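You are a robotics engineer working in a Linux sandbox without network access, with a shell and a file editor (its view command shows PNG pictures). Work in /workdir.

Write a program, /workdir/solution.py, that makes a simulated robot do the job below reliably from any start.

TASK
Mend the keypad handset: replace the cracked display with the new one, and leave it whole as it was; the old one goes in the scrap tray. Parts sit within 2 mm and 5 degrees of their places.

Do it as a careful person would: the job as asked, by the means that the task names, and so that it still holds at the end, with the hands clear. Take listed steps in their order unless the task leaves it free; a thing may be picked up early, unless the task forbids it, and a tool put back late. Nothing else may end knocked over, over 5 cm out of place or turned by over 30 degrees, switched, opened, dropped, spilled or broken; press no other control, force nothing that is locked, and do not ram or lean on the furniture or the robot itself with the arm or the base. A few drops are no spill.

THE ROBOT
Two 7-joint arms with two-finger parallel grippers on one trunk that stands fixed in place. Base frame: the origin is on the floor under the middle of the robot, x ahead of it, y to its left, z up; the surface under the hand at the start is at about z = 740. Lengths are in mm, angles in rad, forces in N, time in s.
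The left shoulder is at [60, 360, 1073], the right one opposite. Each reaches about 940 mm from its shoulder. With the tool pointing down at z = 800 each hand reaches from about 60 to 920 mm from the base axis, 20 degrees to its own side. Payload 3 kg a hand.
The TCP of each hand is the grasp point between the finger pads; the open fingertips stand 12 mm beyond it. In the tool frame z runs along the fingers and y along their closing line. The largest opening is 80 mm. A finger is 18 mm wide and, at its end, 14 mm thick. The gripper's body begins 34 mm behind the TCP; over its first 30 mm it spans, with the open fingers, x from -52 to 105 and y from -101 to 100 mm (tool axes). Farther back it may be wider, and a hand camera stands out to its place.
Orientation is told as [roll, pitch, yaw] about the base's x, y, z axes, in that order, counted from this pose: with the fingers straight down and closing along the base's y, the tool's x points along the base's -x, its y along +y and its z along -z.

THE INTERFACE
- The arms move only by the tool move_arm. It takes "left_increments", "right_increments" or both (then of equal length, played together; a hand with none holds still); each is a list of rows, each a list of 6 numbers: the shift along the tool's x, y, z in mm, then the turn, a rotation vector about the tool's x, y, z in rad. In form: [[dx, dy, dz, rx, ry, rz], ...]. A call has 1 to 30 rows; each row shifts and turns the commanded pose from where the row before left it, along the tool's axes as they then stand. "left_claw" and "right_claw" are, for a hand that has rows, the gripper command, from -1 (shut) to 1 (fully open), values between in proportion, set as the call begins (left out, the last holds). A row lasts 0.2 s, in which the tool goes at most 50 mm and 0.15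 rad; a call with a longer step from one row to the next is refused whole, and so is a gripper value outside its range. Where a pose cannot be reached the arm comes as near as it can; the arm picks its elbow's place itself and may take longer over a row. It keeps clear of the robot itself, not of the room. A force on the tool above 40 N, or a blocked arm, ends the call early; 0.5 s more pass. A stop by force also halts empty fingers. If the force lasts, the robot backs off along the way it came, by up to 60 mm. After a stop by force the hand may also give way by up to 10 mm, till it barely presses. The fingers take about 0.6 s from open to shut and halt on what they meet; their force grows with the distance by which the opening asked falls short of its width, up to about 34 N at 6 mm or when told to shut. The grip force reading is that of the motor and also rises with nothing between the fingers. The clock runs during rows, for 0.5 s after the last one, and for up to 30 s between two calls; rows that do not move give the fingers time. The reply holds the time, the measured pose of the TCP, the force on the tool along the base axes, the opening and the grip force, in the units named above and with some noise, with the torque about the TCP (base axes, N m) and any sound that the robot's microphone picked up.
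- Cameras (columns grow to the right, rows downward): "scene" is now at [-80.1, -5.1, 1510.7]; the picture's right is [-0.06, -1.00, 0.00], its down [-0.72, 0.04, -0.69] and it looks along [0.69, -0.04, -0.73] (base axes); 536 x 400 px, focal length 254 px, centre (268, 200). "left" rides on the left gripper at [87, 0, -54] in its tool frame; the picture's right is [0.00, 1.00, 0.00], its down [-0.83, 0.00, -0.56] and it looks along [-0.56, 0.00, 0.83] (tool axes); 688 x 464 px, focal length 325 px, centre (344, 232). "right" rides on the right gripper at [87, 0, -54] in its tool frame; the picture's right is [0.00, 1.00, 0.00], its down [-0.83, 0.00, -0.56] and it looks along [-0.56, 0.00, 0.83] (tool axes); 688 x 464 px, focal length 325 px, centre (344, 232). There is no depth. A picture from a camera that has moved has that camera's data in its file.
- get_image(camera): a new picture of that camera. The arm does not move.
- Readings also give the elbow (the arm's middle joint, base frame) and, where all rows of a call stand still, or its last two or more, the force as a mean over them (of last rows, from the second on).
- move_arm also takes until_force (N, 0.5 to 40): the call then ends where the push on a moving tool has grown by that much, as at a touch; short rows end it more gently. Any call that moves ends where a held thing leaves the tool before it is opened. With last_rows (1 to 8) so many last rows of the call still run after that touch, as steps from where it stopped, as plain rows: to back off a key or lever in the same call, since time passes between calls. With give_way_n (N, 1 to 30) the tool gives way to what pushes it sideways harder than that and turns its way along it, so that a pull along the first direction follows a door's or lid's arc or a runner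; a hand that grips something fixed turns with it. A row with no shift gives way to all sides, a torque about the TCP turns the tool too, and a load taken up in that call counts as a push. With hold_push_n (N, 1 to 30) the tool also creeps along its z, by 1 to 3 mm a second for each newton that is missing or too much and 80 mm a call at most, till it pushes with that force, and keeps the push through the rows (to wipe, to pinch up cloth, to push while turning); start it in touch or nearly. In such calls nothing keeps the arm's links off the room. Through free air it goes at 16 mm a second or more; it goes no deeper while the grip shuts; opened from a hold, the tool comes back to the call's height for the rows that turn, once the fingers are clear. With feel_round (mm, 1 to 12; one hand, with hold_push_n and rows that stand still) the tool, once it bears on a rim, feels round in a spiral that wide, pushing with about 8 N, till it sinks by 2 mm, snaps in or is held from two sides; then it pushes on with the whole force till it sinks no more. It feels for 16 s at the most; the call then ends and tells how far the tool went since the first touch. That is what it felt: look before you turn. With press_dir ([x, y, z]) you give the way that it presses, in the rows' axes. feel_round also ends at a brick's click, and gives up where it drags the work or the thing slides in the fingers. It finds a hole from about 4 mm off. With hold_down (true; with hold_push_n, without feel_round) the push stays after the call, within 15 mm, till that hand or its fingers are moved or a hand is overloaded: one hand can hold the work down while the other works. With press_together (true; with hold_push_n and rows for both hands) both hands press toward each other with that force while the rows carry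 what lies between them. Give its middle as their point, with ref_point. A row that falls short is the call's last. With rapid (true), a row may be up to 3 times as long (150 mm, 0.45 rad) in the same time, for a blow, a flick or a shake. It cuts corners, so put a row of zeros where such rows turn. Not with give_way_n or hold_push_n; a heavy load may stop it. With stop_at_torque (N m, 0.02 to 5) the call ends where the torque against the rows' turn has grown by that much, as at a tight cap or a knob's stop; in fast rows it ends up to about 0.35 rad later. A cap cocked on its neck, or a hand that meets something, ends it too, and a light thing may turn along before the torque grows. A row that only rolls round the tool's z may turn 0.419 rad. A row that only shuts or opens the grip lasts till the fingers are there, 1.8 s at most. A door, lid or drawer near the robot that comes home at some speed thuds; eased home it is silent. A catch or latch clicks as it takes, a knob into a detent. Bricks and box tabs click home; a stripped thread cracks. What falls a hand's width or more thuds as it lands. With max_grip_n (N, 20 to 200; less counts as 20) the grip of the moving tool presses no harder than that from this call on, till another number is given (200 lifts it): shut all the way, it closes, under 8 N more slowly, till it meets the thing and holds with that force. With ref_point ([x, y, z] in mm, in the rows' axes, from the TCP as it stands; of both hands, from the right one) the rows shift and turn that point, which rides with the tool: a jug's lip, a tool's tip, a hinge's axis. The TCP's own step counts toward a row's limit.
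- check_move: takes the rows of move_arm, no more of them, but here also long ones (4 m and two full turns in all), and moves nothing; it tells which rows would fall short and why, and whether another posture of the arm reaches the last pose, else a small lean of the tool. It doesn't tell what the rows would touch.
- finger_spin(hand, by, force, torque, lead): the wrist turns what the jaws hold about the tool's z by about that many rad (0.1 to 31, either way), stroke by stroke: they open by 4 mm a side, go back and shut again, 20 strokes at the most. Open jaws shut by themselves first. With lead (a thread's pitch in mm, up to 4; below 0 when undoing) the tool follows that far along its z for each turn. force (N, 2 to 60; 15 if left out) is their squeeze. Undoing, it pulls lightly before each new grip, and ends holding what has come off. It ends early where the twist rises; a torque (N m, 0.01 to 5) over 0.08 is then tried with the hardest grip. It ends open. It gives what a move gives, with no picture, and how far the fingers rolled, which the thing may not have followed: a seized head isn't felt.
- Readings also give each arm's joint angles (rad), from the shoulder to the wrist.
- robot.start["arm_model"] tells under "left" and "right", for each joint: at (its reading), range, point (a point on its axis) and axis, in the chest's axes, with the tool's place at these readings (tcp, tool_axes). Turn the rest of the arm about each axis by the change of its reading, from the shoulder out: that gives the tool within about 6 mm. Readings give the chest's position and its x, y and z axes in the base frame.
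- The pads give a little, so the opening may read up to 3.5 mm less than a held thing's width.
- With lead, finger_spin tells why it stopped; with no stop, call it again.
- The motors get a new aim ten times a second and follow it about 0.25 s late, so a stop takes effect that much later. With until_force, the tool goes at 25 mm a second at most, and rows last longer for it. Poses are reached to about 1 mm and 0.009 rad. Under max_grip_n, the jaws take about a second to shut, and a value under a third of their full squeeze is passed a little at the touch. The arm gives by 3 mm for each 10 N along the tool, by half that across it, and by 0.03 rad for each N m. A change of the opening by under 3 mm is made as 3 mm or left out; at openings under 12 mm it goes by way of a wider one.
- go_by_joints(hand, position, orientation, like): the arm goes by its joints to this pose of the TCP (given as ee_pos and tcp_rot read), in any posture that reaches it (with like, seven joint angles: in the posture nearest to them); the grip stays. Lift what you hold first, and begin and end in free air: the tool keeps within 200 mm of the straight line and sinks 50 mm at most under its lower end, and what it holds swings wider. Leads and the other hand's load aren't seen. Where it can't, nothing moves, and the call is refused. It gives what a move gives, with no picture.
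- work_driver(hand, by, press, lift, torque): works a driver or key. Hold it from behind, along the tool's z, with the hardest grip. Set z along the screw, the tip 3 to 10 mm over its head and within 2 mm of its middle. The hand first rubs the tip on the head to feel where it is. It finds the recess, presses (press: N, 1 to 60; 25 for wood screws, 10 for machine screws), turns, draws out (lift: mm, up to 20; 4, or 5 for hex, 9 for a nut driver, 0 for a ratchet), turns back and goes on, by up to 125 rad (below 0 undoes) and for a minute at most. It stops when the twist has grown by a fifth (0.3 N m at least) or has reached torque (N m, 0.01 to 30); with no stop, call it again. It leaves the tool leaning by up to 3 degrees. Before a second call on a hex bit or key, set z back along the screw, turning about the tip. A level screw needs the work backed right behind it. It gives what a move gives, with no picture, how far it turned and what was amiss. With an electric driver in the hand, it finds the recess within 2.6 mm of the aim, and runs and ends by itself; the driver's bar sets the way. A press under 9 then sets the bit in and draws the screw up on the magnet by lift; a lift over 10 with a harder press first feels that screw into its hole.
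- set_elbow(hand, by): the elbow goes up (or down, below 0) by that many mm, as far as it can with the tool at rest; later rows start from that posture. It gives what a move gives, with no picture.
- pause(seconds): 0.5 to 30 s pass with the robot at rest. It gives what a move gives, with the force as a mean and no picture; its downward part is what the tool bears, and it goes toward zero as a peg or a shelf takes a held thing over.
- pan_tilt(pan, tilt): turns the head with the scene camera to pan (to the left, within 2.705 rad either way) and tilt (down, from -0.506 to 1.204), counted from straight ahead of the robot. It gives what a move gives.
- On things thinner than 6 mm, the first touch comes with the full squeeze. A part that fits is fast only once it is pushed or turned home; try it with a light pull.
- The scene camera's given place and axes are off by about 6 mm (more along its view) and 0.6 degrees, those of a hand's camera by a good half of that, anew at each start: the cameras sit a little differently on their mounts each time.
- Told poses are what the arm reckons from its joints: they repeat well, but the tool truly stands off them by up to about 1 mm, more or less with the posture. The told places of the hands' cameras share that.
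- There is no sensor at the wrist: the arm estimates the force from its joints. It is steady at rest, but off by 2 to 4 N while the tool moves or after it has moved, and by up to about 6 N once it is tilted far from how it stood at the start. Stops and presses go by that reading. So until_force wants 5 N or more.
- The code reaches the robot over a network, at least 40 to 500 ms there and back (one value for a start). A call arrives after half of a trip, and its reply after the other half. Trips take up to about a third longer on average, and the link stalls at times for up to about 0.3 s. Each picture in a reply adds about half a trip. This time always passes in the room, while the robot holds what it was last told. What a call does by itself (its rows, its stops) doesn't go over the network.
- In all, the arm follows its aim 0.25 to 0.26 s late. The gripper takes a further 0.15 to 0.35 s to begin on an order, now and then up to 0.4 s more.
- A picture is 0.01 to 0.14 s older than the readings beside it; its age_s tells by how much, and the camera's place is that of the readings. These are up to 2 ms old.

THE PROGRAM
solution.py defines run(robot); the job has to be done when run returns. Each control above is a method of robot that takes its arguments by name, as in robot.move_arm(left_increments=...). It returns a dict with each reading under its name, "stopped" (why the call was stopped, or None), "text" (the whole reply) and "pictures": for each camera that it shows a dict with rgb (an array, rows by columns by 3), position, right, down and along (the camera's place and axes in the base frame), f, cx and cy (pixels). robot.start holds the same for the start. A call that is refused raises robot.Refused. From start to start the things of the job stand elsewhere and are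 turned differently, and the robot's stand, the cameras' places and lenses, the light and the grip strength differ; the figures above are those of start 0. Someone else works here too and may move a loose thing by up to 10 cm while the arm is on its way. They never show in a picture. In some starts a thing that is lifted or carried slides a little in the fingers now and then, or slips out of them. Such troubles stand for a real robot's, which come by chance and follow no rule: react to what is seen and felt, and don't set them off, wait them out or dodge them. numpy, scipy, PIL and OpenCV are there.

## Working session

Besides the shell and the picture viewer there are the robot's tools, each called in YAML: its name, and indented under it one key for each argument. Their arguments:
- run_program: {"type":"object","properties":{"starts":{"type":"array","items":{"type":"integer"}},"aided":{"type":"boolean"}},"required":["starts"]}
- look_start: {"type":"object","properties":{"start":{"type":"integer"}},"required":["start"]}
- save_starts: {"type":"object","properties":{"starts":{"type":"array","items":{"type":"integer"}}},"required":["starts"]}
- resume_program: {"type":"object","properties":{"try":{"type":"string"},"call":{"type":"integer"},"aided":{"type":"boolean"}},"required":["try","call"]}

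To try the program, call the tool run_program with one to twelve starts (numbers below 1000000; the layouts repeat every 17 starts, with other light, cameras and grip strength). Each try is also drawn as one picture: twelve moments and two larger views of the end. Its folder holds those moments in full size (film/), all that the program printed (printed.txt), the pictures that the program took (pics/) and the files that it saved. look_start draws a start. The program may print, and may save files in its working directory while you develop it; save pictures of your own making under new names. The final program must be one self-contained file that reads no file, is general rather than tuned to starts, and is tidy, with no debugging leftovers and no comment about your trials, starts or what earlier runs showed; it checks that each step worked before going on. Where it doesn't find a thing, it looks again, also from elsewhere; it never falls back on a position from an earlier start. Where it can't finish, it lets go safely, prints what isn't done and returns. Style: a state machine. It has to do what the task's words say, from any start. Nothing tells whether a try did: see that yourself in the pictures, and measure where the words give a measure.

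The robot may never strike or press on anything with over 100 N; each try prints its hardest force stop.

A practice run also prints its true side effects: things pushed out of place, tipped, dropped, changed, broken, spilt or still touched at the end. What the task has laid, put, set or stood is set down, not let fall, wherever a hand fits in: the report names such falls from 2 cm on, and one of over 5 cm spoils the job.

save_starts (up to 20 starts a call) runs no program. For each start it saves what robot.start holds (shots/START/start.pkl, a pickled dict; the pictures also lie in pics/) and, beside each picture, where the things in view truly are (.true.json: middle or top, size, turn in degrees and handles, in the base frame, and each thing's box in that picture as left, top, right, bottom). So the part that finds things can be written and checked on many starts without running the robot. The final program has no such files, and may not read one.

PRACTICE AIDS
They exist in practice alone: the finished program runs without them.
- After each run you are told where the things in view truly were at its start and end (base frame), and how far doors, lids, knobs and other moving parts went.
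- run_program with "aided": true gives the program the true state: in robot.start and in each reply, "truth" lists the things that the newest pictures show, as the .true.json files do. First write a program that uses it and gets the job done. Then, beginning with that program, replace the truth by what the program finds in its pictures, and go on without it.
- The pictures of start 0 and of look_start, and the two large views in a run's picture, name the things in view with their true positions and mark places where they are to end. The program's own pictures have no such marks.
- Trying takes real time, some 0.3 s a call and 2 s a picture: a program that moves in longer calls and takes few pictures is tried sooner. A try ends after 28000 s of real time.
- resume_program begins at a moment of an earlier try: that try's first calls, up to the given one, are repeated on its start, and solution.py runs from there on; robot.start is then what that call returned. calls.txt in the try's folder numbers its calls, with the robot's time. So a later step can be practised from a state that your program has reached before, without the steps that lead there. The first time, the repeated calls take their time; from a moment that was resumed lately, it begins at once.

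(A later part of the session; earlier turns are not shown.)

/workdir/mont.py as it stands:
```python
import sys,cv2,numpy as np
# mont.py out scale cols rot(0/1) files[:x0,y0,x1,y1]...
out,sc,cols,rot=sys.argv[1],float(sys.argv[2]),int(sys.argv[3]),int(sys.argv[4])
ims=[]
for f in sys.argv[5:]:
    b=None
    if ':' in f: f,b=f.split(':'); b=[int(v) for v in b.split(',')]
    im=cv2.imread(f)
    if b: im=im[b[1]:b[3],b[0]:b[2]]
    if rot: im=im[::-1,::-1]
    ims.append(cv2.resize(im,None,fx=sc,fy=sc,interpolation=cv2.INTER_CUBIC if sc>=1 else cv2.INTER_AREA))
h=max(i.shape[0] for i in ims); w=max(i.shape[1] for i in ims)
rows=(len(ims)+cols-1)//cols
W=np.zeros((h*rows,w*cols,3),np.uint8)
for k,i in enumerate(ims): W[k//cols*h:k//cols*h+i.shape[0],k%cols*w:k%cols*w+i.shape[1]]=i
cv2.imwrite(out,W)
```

View /workdir/pics/m.png

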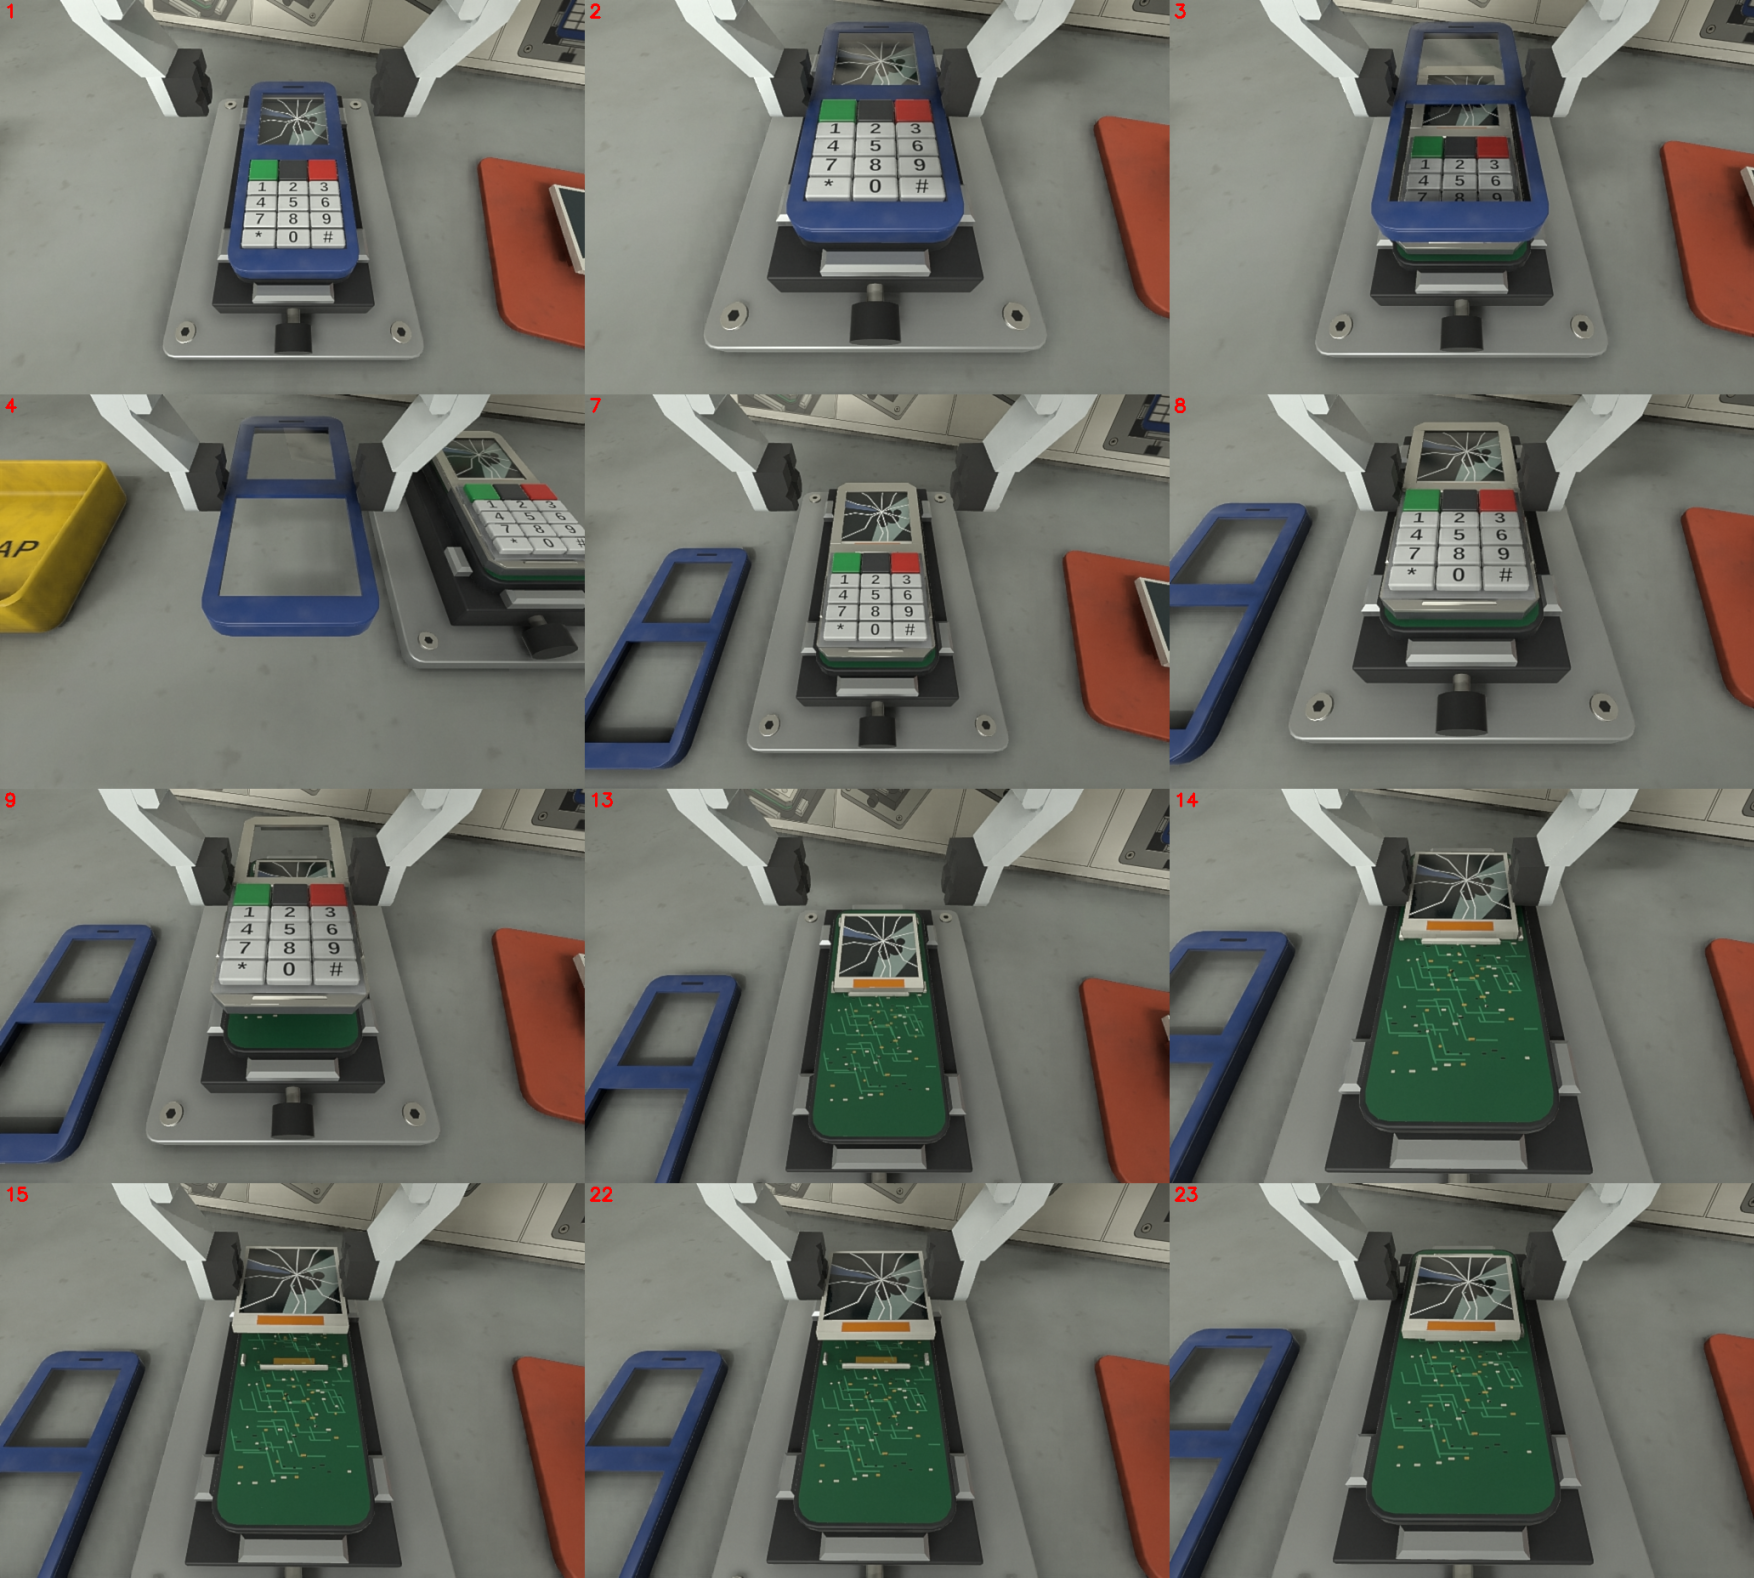

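```bash
cd /workdir; cut -c1-170 runs/008_start9/log.txt | awk '/=====/{print; next} /push|until|stop|heard|touch/{print}' | grep -v "gap.*  \[\]$" | head -130 | cut -c1-150
```

```text
t 11.0 [713.4, -34.5, 790.8] [-0.002, 0.002, 0.0] F [0.5, -0.6, -1.9] gap 47.2  ['heard: pop']
===== 0 0
t 15.1 [714.3, -34.5, 784.3] [-0.002, 0.002, 0.0] F [-0.3, -0.7, -2.5] gap 47.2 stopped in row 9 (right hand): the force on the tool changed []
  push 20 t 21.8 [714.3, -35.1, 782.8] [-0.002, 0.0, 0.0] F [-10.2, -6.5, 20.2] gap 47.2  ['heard: snap']
===== 1 0
t 26.5 [714.3, -35.2, 782.8] [-0.002, 0.0, 0.0] F [0.2, -0.8, -1.0] gap 47.2 stopped in row 4 (right hand): the force on the tool changed []
===== -1 0
t 42.4 [714.4, -35.2, 782.7] [-0.002, 0.0, -0.002] F [-0.5, -0.4, 2.0] gap 47.2 stopped in row 5 (right hand): the force on the tool changed []
===== 0 1
t 58.1 [714.3, -35.2, 782.7] [-0.002, -0.004, 0.0] F [0.7, -1.0, 2.3] gap 47.2 stopped in row 4 (right hand): the force on the tool changed []
===== 0 -1
t 73.9 [714.4, -35.2, 782.7] [0.0, -0.002, 0.0] F [3.4, 0.9, 1.0] gap 47.2 stopped in row 4 (right hand): the force on the tool changed []
===== 2 0
t 89.7 [714.4, -35.2, 782.6] [0.0, 0.002, 0.0] F [-2.2, -3.0, 2.8] gap 47.2 stopped in row 4 (right hand): the force on the tool changed []
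===== -2 0
t 105.7 [714.4, -35.2, 782.6] [0.002, 0.0, 0.0] F [0.7, -0.9, 1.8] gap 47.2 stopped in row 5 (right hand): the force on the tool changed []
===== 0 2
t 121.5 [714.4, -35.2, 782.6] [0.002, -0.002, -0.002] F [-2.8, -3.2, 4.9] gap 47.2 stopped in row 4 (right hand): the force on the tool changed []
===== 0 -2
t 137.3 [714.4, -35.2, 782.6] [0.002, -0.002, -0.002] F [-0.6, -0.4, 1.8] gap 47.2 stopped in row 4 (right hand): the force on the tool changed []
t 154.5 [714.4, -35.1, 782.6] [-0.004, 0.0, -0.004] F [-0.3, -1.4, 2.3] gap 47.2 stopped in row 3 (right hand): the force on the tool changed []
t 158.3 [712.1, -11.4, 804.0] [-0.034, -0.005, -0.009] F [-2.5, 1.1, -1.0] gap 58.4 stopped in row 3 (right hand): the force on the tool passed  ['hea
t 171.0 [689.5, -39.8, 804.2] [0.007, -0.004, -0.007] F [0.0, -0.6, -1.8] gap 0.0 stopped in row 1 (right hand): the held thing left the tool; []
===== 0 0
  push 25 t 204.3 [714.8, -34.4, 778.6] [0.011, 0.005, -0.012] F [-12.2, -6.3, 22.2] gap 48.6  ['heard: snap']
===== 1 0
t 209.2 [714.8, -34.4, 778.8] [0.003, -0.005, -0.007] F [0.5, 1.6, -2.1] gap 48.6 stopped in row 5 (right hand): the force on the tool changed []
===== -1 0
t 225.4 [715.1, -34.3, 778.6] [0.002, -0.005, -0.004] F [0.2, -0.3, -1.8] gap 48.6 stopped in row 5 (right hand): the force on the tool changed []
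===== 0 1
t 241.8 [715.5, -34.4, 778.3] [0.005, -0.007, -0.007] F [-0.7, -1.6, -0.3] gap 48.6 stopped in row 5 (right hand): the force on the tool changed []
===== 0 -1
t 258.2 [715.6, -34.4, 778.3] [0.005, -0.005, -0.005] F [1.2, 0.9, 0.7] gap 48.6 stopped in row 4 (right hand): the force on the tool changed []
===== 2 0
t 274.2 [715.6, -34.3, 778.4] [0.004, -0.004, -0.004] F [1.4, 1.2, 0.5] gap 48.6 stopped in row 3 (right hand): the force on the tool changed []
===== -2 0
t 290.5 [715.7, -34.3, 778.4] [0.003, -0.002, 0.0] F [1.4, 0.3, 0.4] gap 48.6 stopped in row 4 (right hand): the force on the tool changed []
===== 0 2
t 306.7 [715.8, -34.4, 778.4] [0.003, -0.007, -0.003] F [2.9, -1.8, 0.6] gap 48.3 stopped in row 4 (right hand): the force on the tool changed []
===== 0 -2
t 323.3 [715.8, -34.4, 778.4] [0.005, -0.005, -0.004] F [1.0, -1.3, 1.2] gap 48.3 stopped in row 5 (right hand): the force on the tool changed []
```

```bash
cd /workdir; python - <<'E'
import json,glob,pickle,numpy as np
for s in range(17):
    t=json.load(open(glob.glob(f'shots/{s}/pics/*scene*.true.json')[0]))['things']
    d={x['name']:x for x in t if 'centre' in x}
    st=pickle.load(open(f'shots/{s}/start.pkl','rb'))
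    g=lambda n:(d[n]['centre'][:2],d[n]['yaw']) if n in d else None
    print(s,g('phone body')[0],'board',g('red parts board'),'tray',g('scrap tray'),'leaf',g('leaflet'),d['leaflet']['size'][:2],'L',np.round(st['left_ee_pos']),'R',np.round(st['right_ee_pos']))
print(st.keys()); print(st['arm_model']['left'])
E
grep -h -B3 -A3 "left the tool" runs/007_start*/printed.txt | cut -c1-150 | head -60
```

```text
0 [664.0, -85.0] board ([522.0, -187.0], -56.0) tray ([649.0, 185.0], -90.0) leaf ([912.0, -117.0], -86.0) [420.0, 193.0] L [ 557.  173. 1029.] R [ 577. -280. 1019.]
1 [614.0, -35.0] board ([583.0, -180.0], -105.0) tray ([599.0, 235.0], -90.0) leaf ([855.0, -120.0], -106.0) [420.0, 193.0] L [ 517.  198. 1025.] R [ 593. -335. 1072.]
t 54.3 [638.1, -34.3, 799.5] Fz 0.1 gap 36.8 35.1  []
   * cracked display ([638.0, -34.0, 789.0], -90.0, 0)
== put
t 56.7 [464.1, 75.1, 800.4] Fz -0.1 gap 18.9 0.0 stopped in row 7 (right hand): the held thing left the tool; the commanded pose is now the []
   * cracked display ([460.0, 77.0, 742.0], -88.0, 0)
t 58.5 [464.1, 75.2, 756.9] Fz 0.5 gap 0.0 27.3  []
t 60.2 [464.4, 75.5, 756.7] Fz 0.9 gap 0.0 27.3 stopped in row 5 (right hand): the force on the tool changed by as much as was asked; the  []
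--
t 64.0 [563.8, 74.7, 799.6] Fz -1.0 gap 37.0 31.6  []
   * cracked display ([564.0, 74.0, 789.0], -90.0, 0)
== put
t 66.2 [737.5, -35.5, 799.9] Fz -0.6 gap 26.7 0.1 stopped in row 7 (right hand): the held thing left the tool; the commanded pose is now the []
   * cracked display ([735.0, -31.0, 772.0], -104.0, 3)
t 67.3 [738.0, -34.8, 786.7] Fz 2.3 gap 0.0 24.7  []
t 68.9 [737.9, -34.5, 786.7] Fz 1.4 gap 0.0 24.9 stopped in row 5 (right hand): the force on the tool changed by as much as was asked; the  []
--
t 50.3 [688.0, 14.8, 799.7] Fz -1.3 gap 36.9 30.1  []
   * cracked display ([688.0, 13.0, 789.0], -90.0, 0)
== put
t 52.2 [536.0, 110.7, 800.4] Fz -0.8 gap 0.0 22.6 stopped in row 6 (left hand): the held thing left the tool; the commanded pose is now the  []
   * cracked display ([582.0, 93.0, 750.0], -91.0, 0)
t 53.7 [513.6, 125.3, 757.0] Fz 0.0 gap 0.0 23.9  []
t 55.8 [513.7, 124.8, 752.7] Fz 0.0 gap 0.0 23.3 stopped in row 7 (left hand): the force on the tool changed by as much as was asked; the c []
--
t 81.6 [504.5, -105.6, 753.4] Fz 0.7 gap 43.5 34.0  []
   * keypad ([478.0, -106.0, 747.0], -90.0, 0)
t 83.1 [504.4, -105.2, 761.5] Fz -0.3 gap 43.5 34.0  []
t 84.3 [504.7, -104.8, 800.1] Fz 0.7 gap 32.1 0.0 stopped in row 2 (right hand): the held thing left the tool; the commanded pose is now the []
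   * keypad ([474.0, -127.0, 747.0], -74.0, 8)
   * display frame ([522.0, -107.0, 743.0], -90.0, 0)
== putTraceback (most recent call last):
  File "<stdin>", line 7, in <module>
KeyError: 'leaflet'
```

```bash
cd /workdir; python - <<'E'
import json,glob,pickle,numpy as np
for s in range(17):
    t=[]
    for f in glob.glob(f'shots/{s}/pics/*.true.json'): t+=json.load(open(f))['things']
    d={x['name']:x for x in t if 'centre' in x}
    st=pickle.load(open(f'shots/{s}/start.pkl','rb'))
    g=lambda n:([int(v) for v in d[n]['centre'][:2]],d[n]['yaw']) if n in d else None
    print(s,g('phone body')[0],'board',g('red parts board'),'tray',g('scrap tray'),'leaf',g('leaflet'),'L',np.round(st['left_ee_pos']),'R',np.round(st['right_ee_pos']), st['chest position'] if 'chest position' in st else '')
print(st.keys()); print(st['arm_model']['left'])
E
python mont.py pics/m.png 0.9 4 0 $(for s in 1 2 3 4 5 6 7 8 9 10 11 12 13 14 15 16; do ls shots/$s/pics/*scene.png; done)
```

```text
0 [664, -85] board ([522, -187], -56.0) tray ([649, 185], -90.0) leaf ([912, -117], -86.0) L [ 557.  173. 1029.] R [ 577. -280. 1019.] [-0.0, 0.0, 1073.1]
1 [614, -35] board ([583, -180], -105.0) tray ([599, 235], -90.0) leaf ([855, -120], -106.0) L [ 517.  198. 1025.] R [ 593. -335. 1072.] [-0.2, -0.1, 1072.9]
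2 [714, -35] board ([728, -208], -110.0) tray ([699, 235], -90.0) leaf None L [ 580.  231. 1087.] R [ 572. -305. 1030.] [-0.0, 0.0, 1073.1]
3 [664, 15] board ([534, -171], -72.0) tray ([649, 285], -90.0) leaf None L [ 507.  227. 1066.] R [ 589. -233. 1076.] [0.2, -0.0, 1073.1]
4 [664, -85] board ([617, -211], -61.0) tray ([649, 185], -90.0) leaf None L [ 504.  116. 1053.] R [ 544. -239. 1079.] [-0.2, 0.1, 1072.9]
5 [714, 15] board ([641, -189], -88.0) tray ([699, 285], -90.0) leaf None L [ 506.  192. 1088.] R [ 502. -194. 1046.] [0.2, 0.1, 1073.1]
6 [764, -85] board ([676, -303], -122.0) tray ([749, 185], -90.0) leaf None L [624. 203. 986.] R [ 445. -277. 1092.] [0.0, -0.0, 1072.9]
7 [714, 65] board ([574, 1], -69.0) tray ([699, 335], -90.0) leaf None L [ 492.  300. 1016.] R [ 502. -171. 1012.] [-0.0, -0.1, 1073.0]
8 [664, -135] board ([554, -249], -118.0) tray ([649, 135], -90.0) leaf ([886, -94], -86.0) L [ 634.  110. 1045.] R [ 461. -255. 1012.] [-0.0, -0.1, 1073.2]
9 [714, -35] board ([671, -251], -69.0) tray ([699, 235], -90.0) leaf None L [638. 246. 987.] R [ 581. -212. 1060.] [0.0, 0.2, 1073.2]
10 [714, -35] board ([673, -260], -54.0) tray ([699, 235], -90.0) leaf None L [ 572.  151. 1037.] R [ 564. -213. 1043.] [0.1, -0.0, 1073.0]
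11 [764, -85] board ([681, -314], -107.0) tray ([749, 185], -90.0) leaf None L [ 572.  213. 1016.] R [ 476. -319. 1073.] [-0.1, 0.0, 1072.9]
12 [764, 15] board ([792, -151], -99.0) tray ([749, 285], -90.0) leaf None L [ 552.  222. 1058.] R [ 491. -194. 1005.] [0.1, -0.0, 1073.0]
13 [714, 15] board ([613, -128], -68.0) tray ([699, 285], -90.0) leaf ([963, 67], -71.0) L [598. 225. 987.] R [ 543. -172. 1081.] [0.1, -0.1, 1073.1]
14 [764, -85] board ([813, -255], -112.0) tray ([749, 185], -90.0) leaf None L [ 552.  169. 1058.] R [ 560. -327. 1089.] [-0.1, -0.1, 1072.9]
15 [764, -85] board ([627, -232], -59.0) tray ([749, 185], -90.0) leaf None L [ 524.  119. 1092.] R [ 618. -280. 1079.] [-0.0, 0.1, 1073.0]
16 [764, 65] board ([802, -144], -72.0) tray ([749, 335], -90.0) leaf None L [ 477.  305. 1077.] R [ 613. -246. 1029.] [0.0, 0.0, 1073.1]
dict_keys(['stopped', 'text', 'time', 'left_ee_pos', 'left_tcp_rot', 'left_contact_force', 'left_wrist_torque', 'left_finger_gap', 'left_gripper_force', 'left_joint angles', 'left_elbow', 'right_ee_pos', 'right_tcp_rot', 'right_contact_force', 'right_wrist_torque', 'right_finger_gap', 'right_gripper_force', 'right_joint angles', 'right_elbow', 'chest position', 'chest axes', 'head pan, tilt', 'pictures', 'arm_model'])
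{'at': [0.05603, -0.38973, 0.06929, 2.46249, 0.0295, 1.06744, 0.10559], 'range': [[-2.86234, 2.86234], [-1.72788, 1.72788], [-2.86234, 2.86234], [0.10472, 3.03687], [-2.86234, 2.86234], [-0.57596, 3.12414], [-3.64774, 2.07694]], 'point': [[60.0, 360.0, 0.0], [60.0, 360.0, 0.0], [-59.9, 366.7, 292.3], [15.8, 356.8, 323.6], [389.7, 314.6, 210.9], [389.7, 314.6, 210.9], [477.3, 305.4, 103.9]], 'axis': [[0.0, 0.0, -1.0], [0.056, 0.9984, 0.0], [0.3794, -0.0213, -0.925], [0.1198, 0.9925, 0.0263], [-0.8715, 0.0924, 0.4817], [0.1057, 0.9944, 0.0004], [-0.0008, -0.0003, 1.0]], 'slides': [False, False, False, False, False, False, False], 'tcp': [477.4, 305.4, 3.9], 'tool_axes': [[-1.0, 0.0002, -0.0008], [0.0002, 1.0, 0.0003], [0.0008, 0.0003, -1.0]]}
```

View /workdir/pics/m.png

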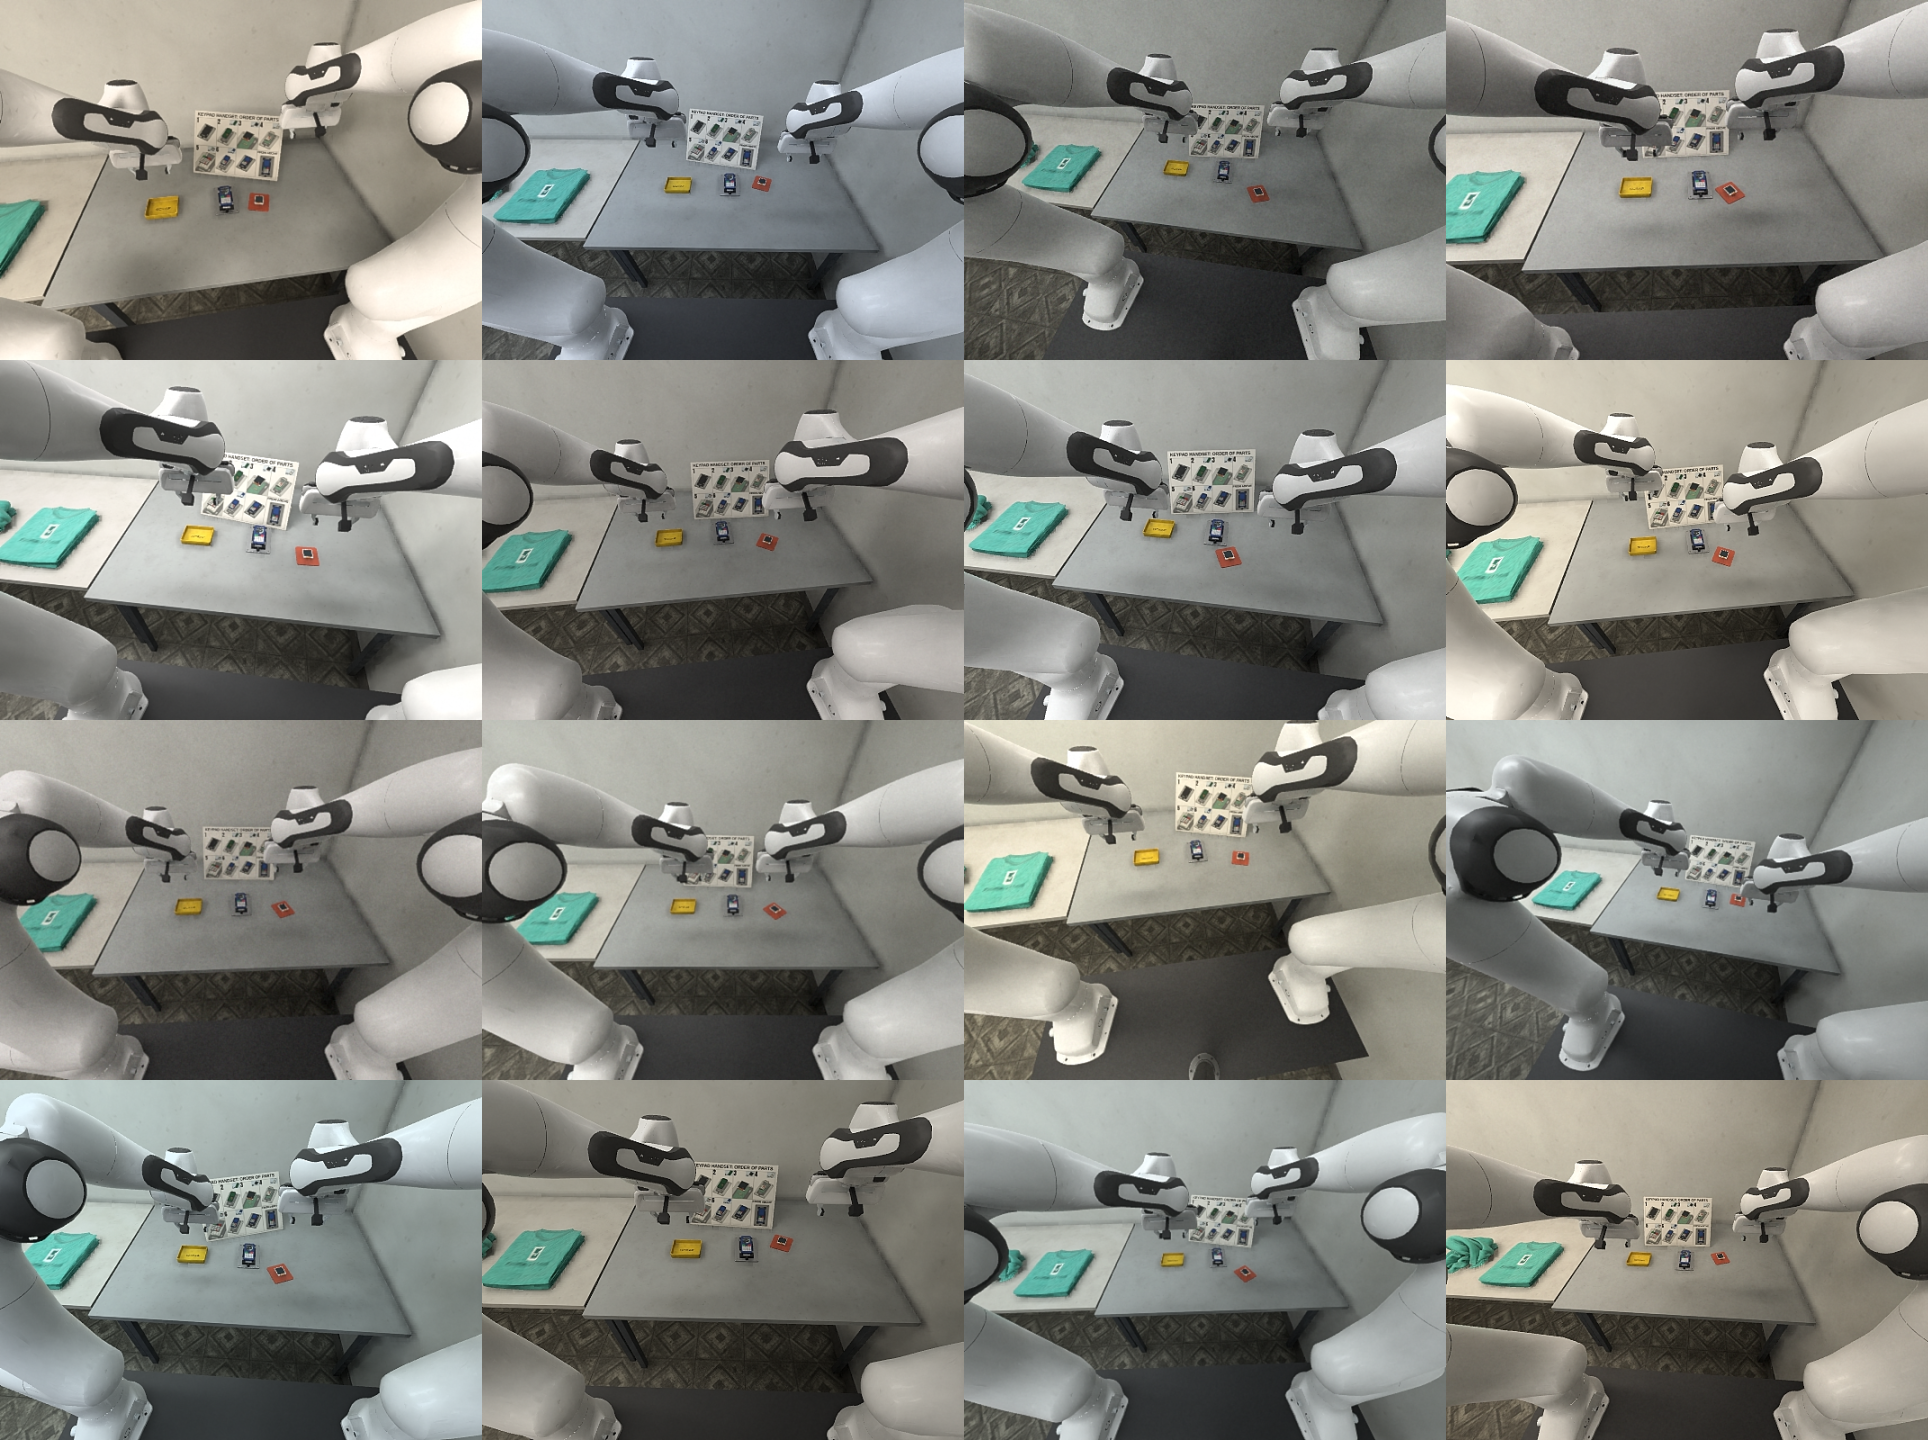

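```bash
cd /workdir; python - <<'E'
import pickle,cv2,numpy as np
ims=[]
for f in ['runs/007_start1/v04.pkl','runs/005_start0/f2_r.pkl','runs/005_start0/k2_r.pkl','runs/007_start1/v15.pkl']:
    r=pickle.load(open(f,'rb')); p=r['pictures'][r['side']] if 'pictures' in r else r
    im=np.asarray(p['rgb'])[::-1,::-1,::-1][10:320,194:494]
    ims.append(cv2.resize(im,None,fx=3,fy=3,interpolation=cv2.INTER_CUBIC))
cv2.imwrite('pics/m.png',np.vstack([np.hstack(ims[:2]),np.hstack(ims[2:])]))
E
```

```text
(no output)
```

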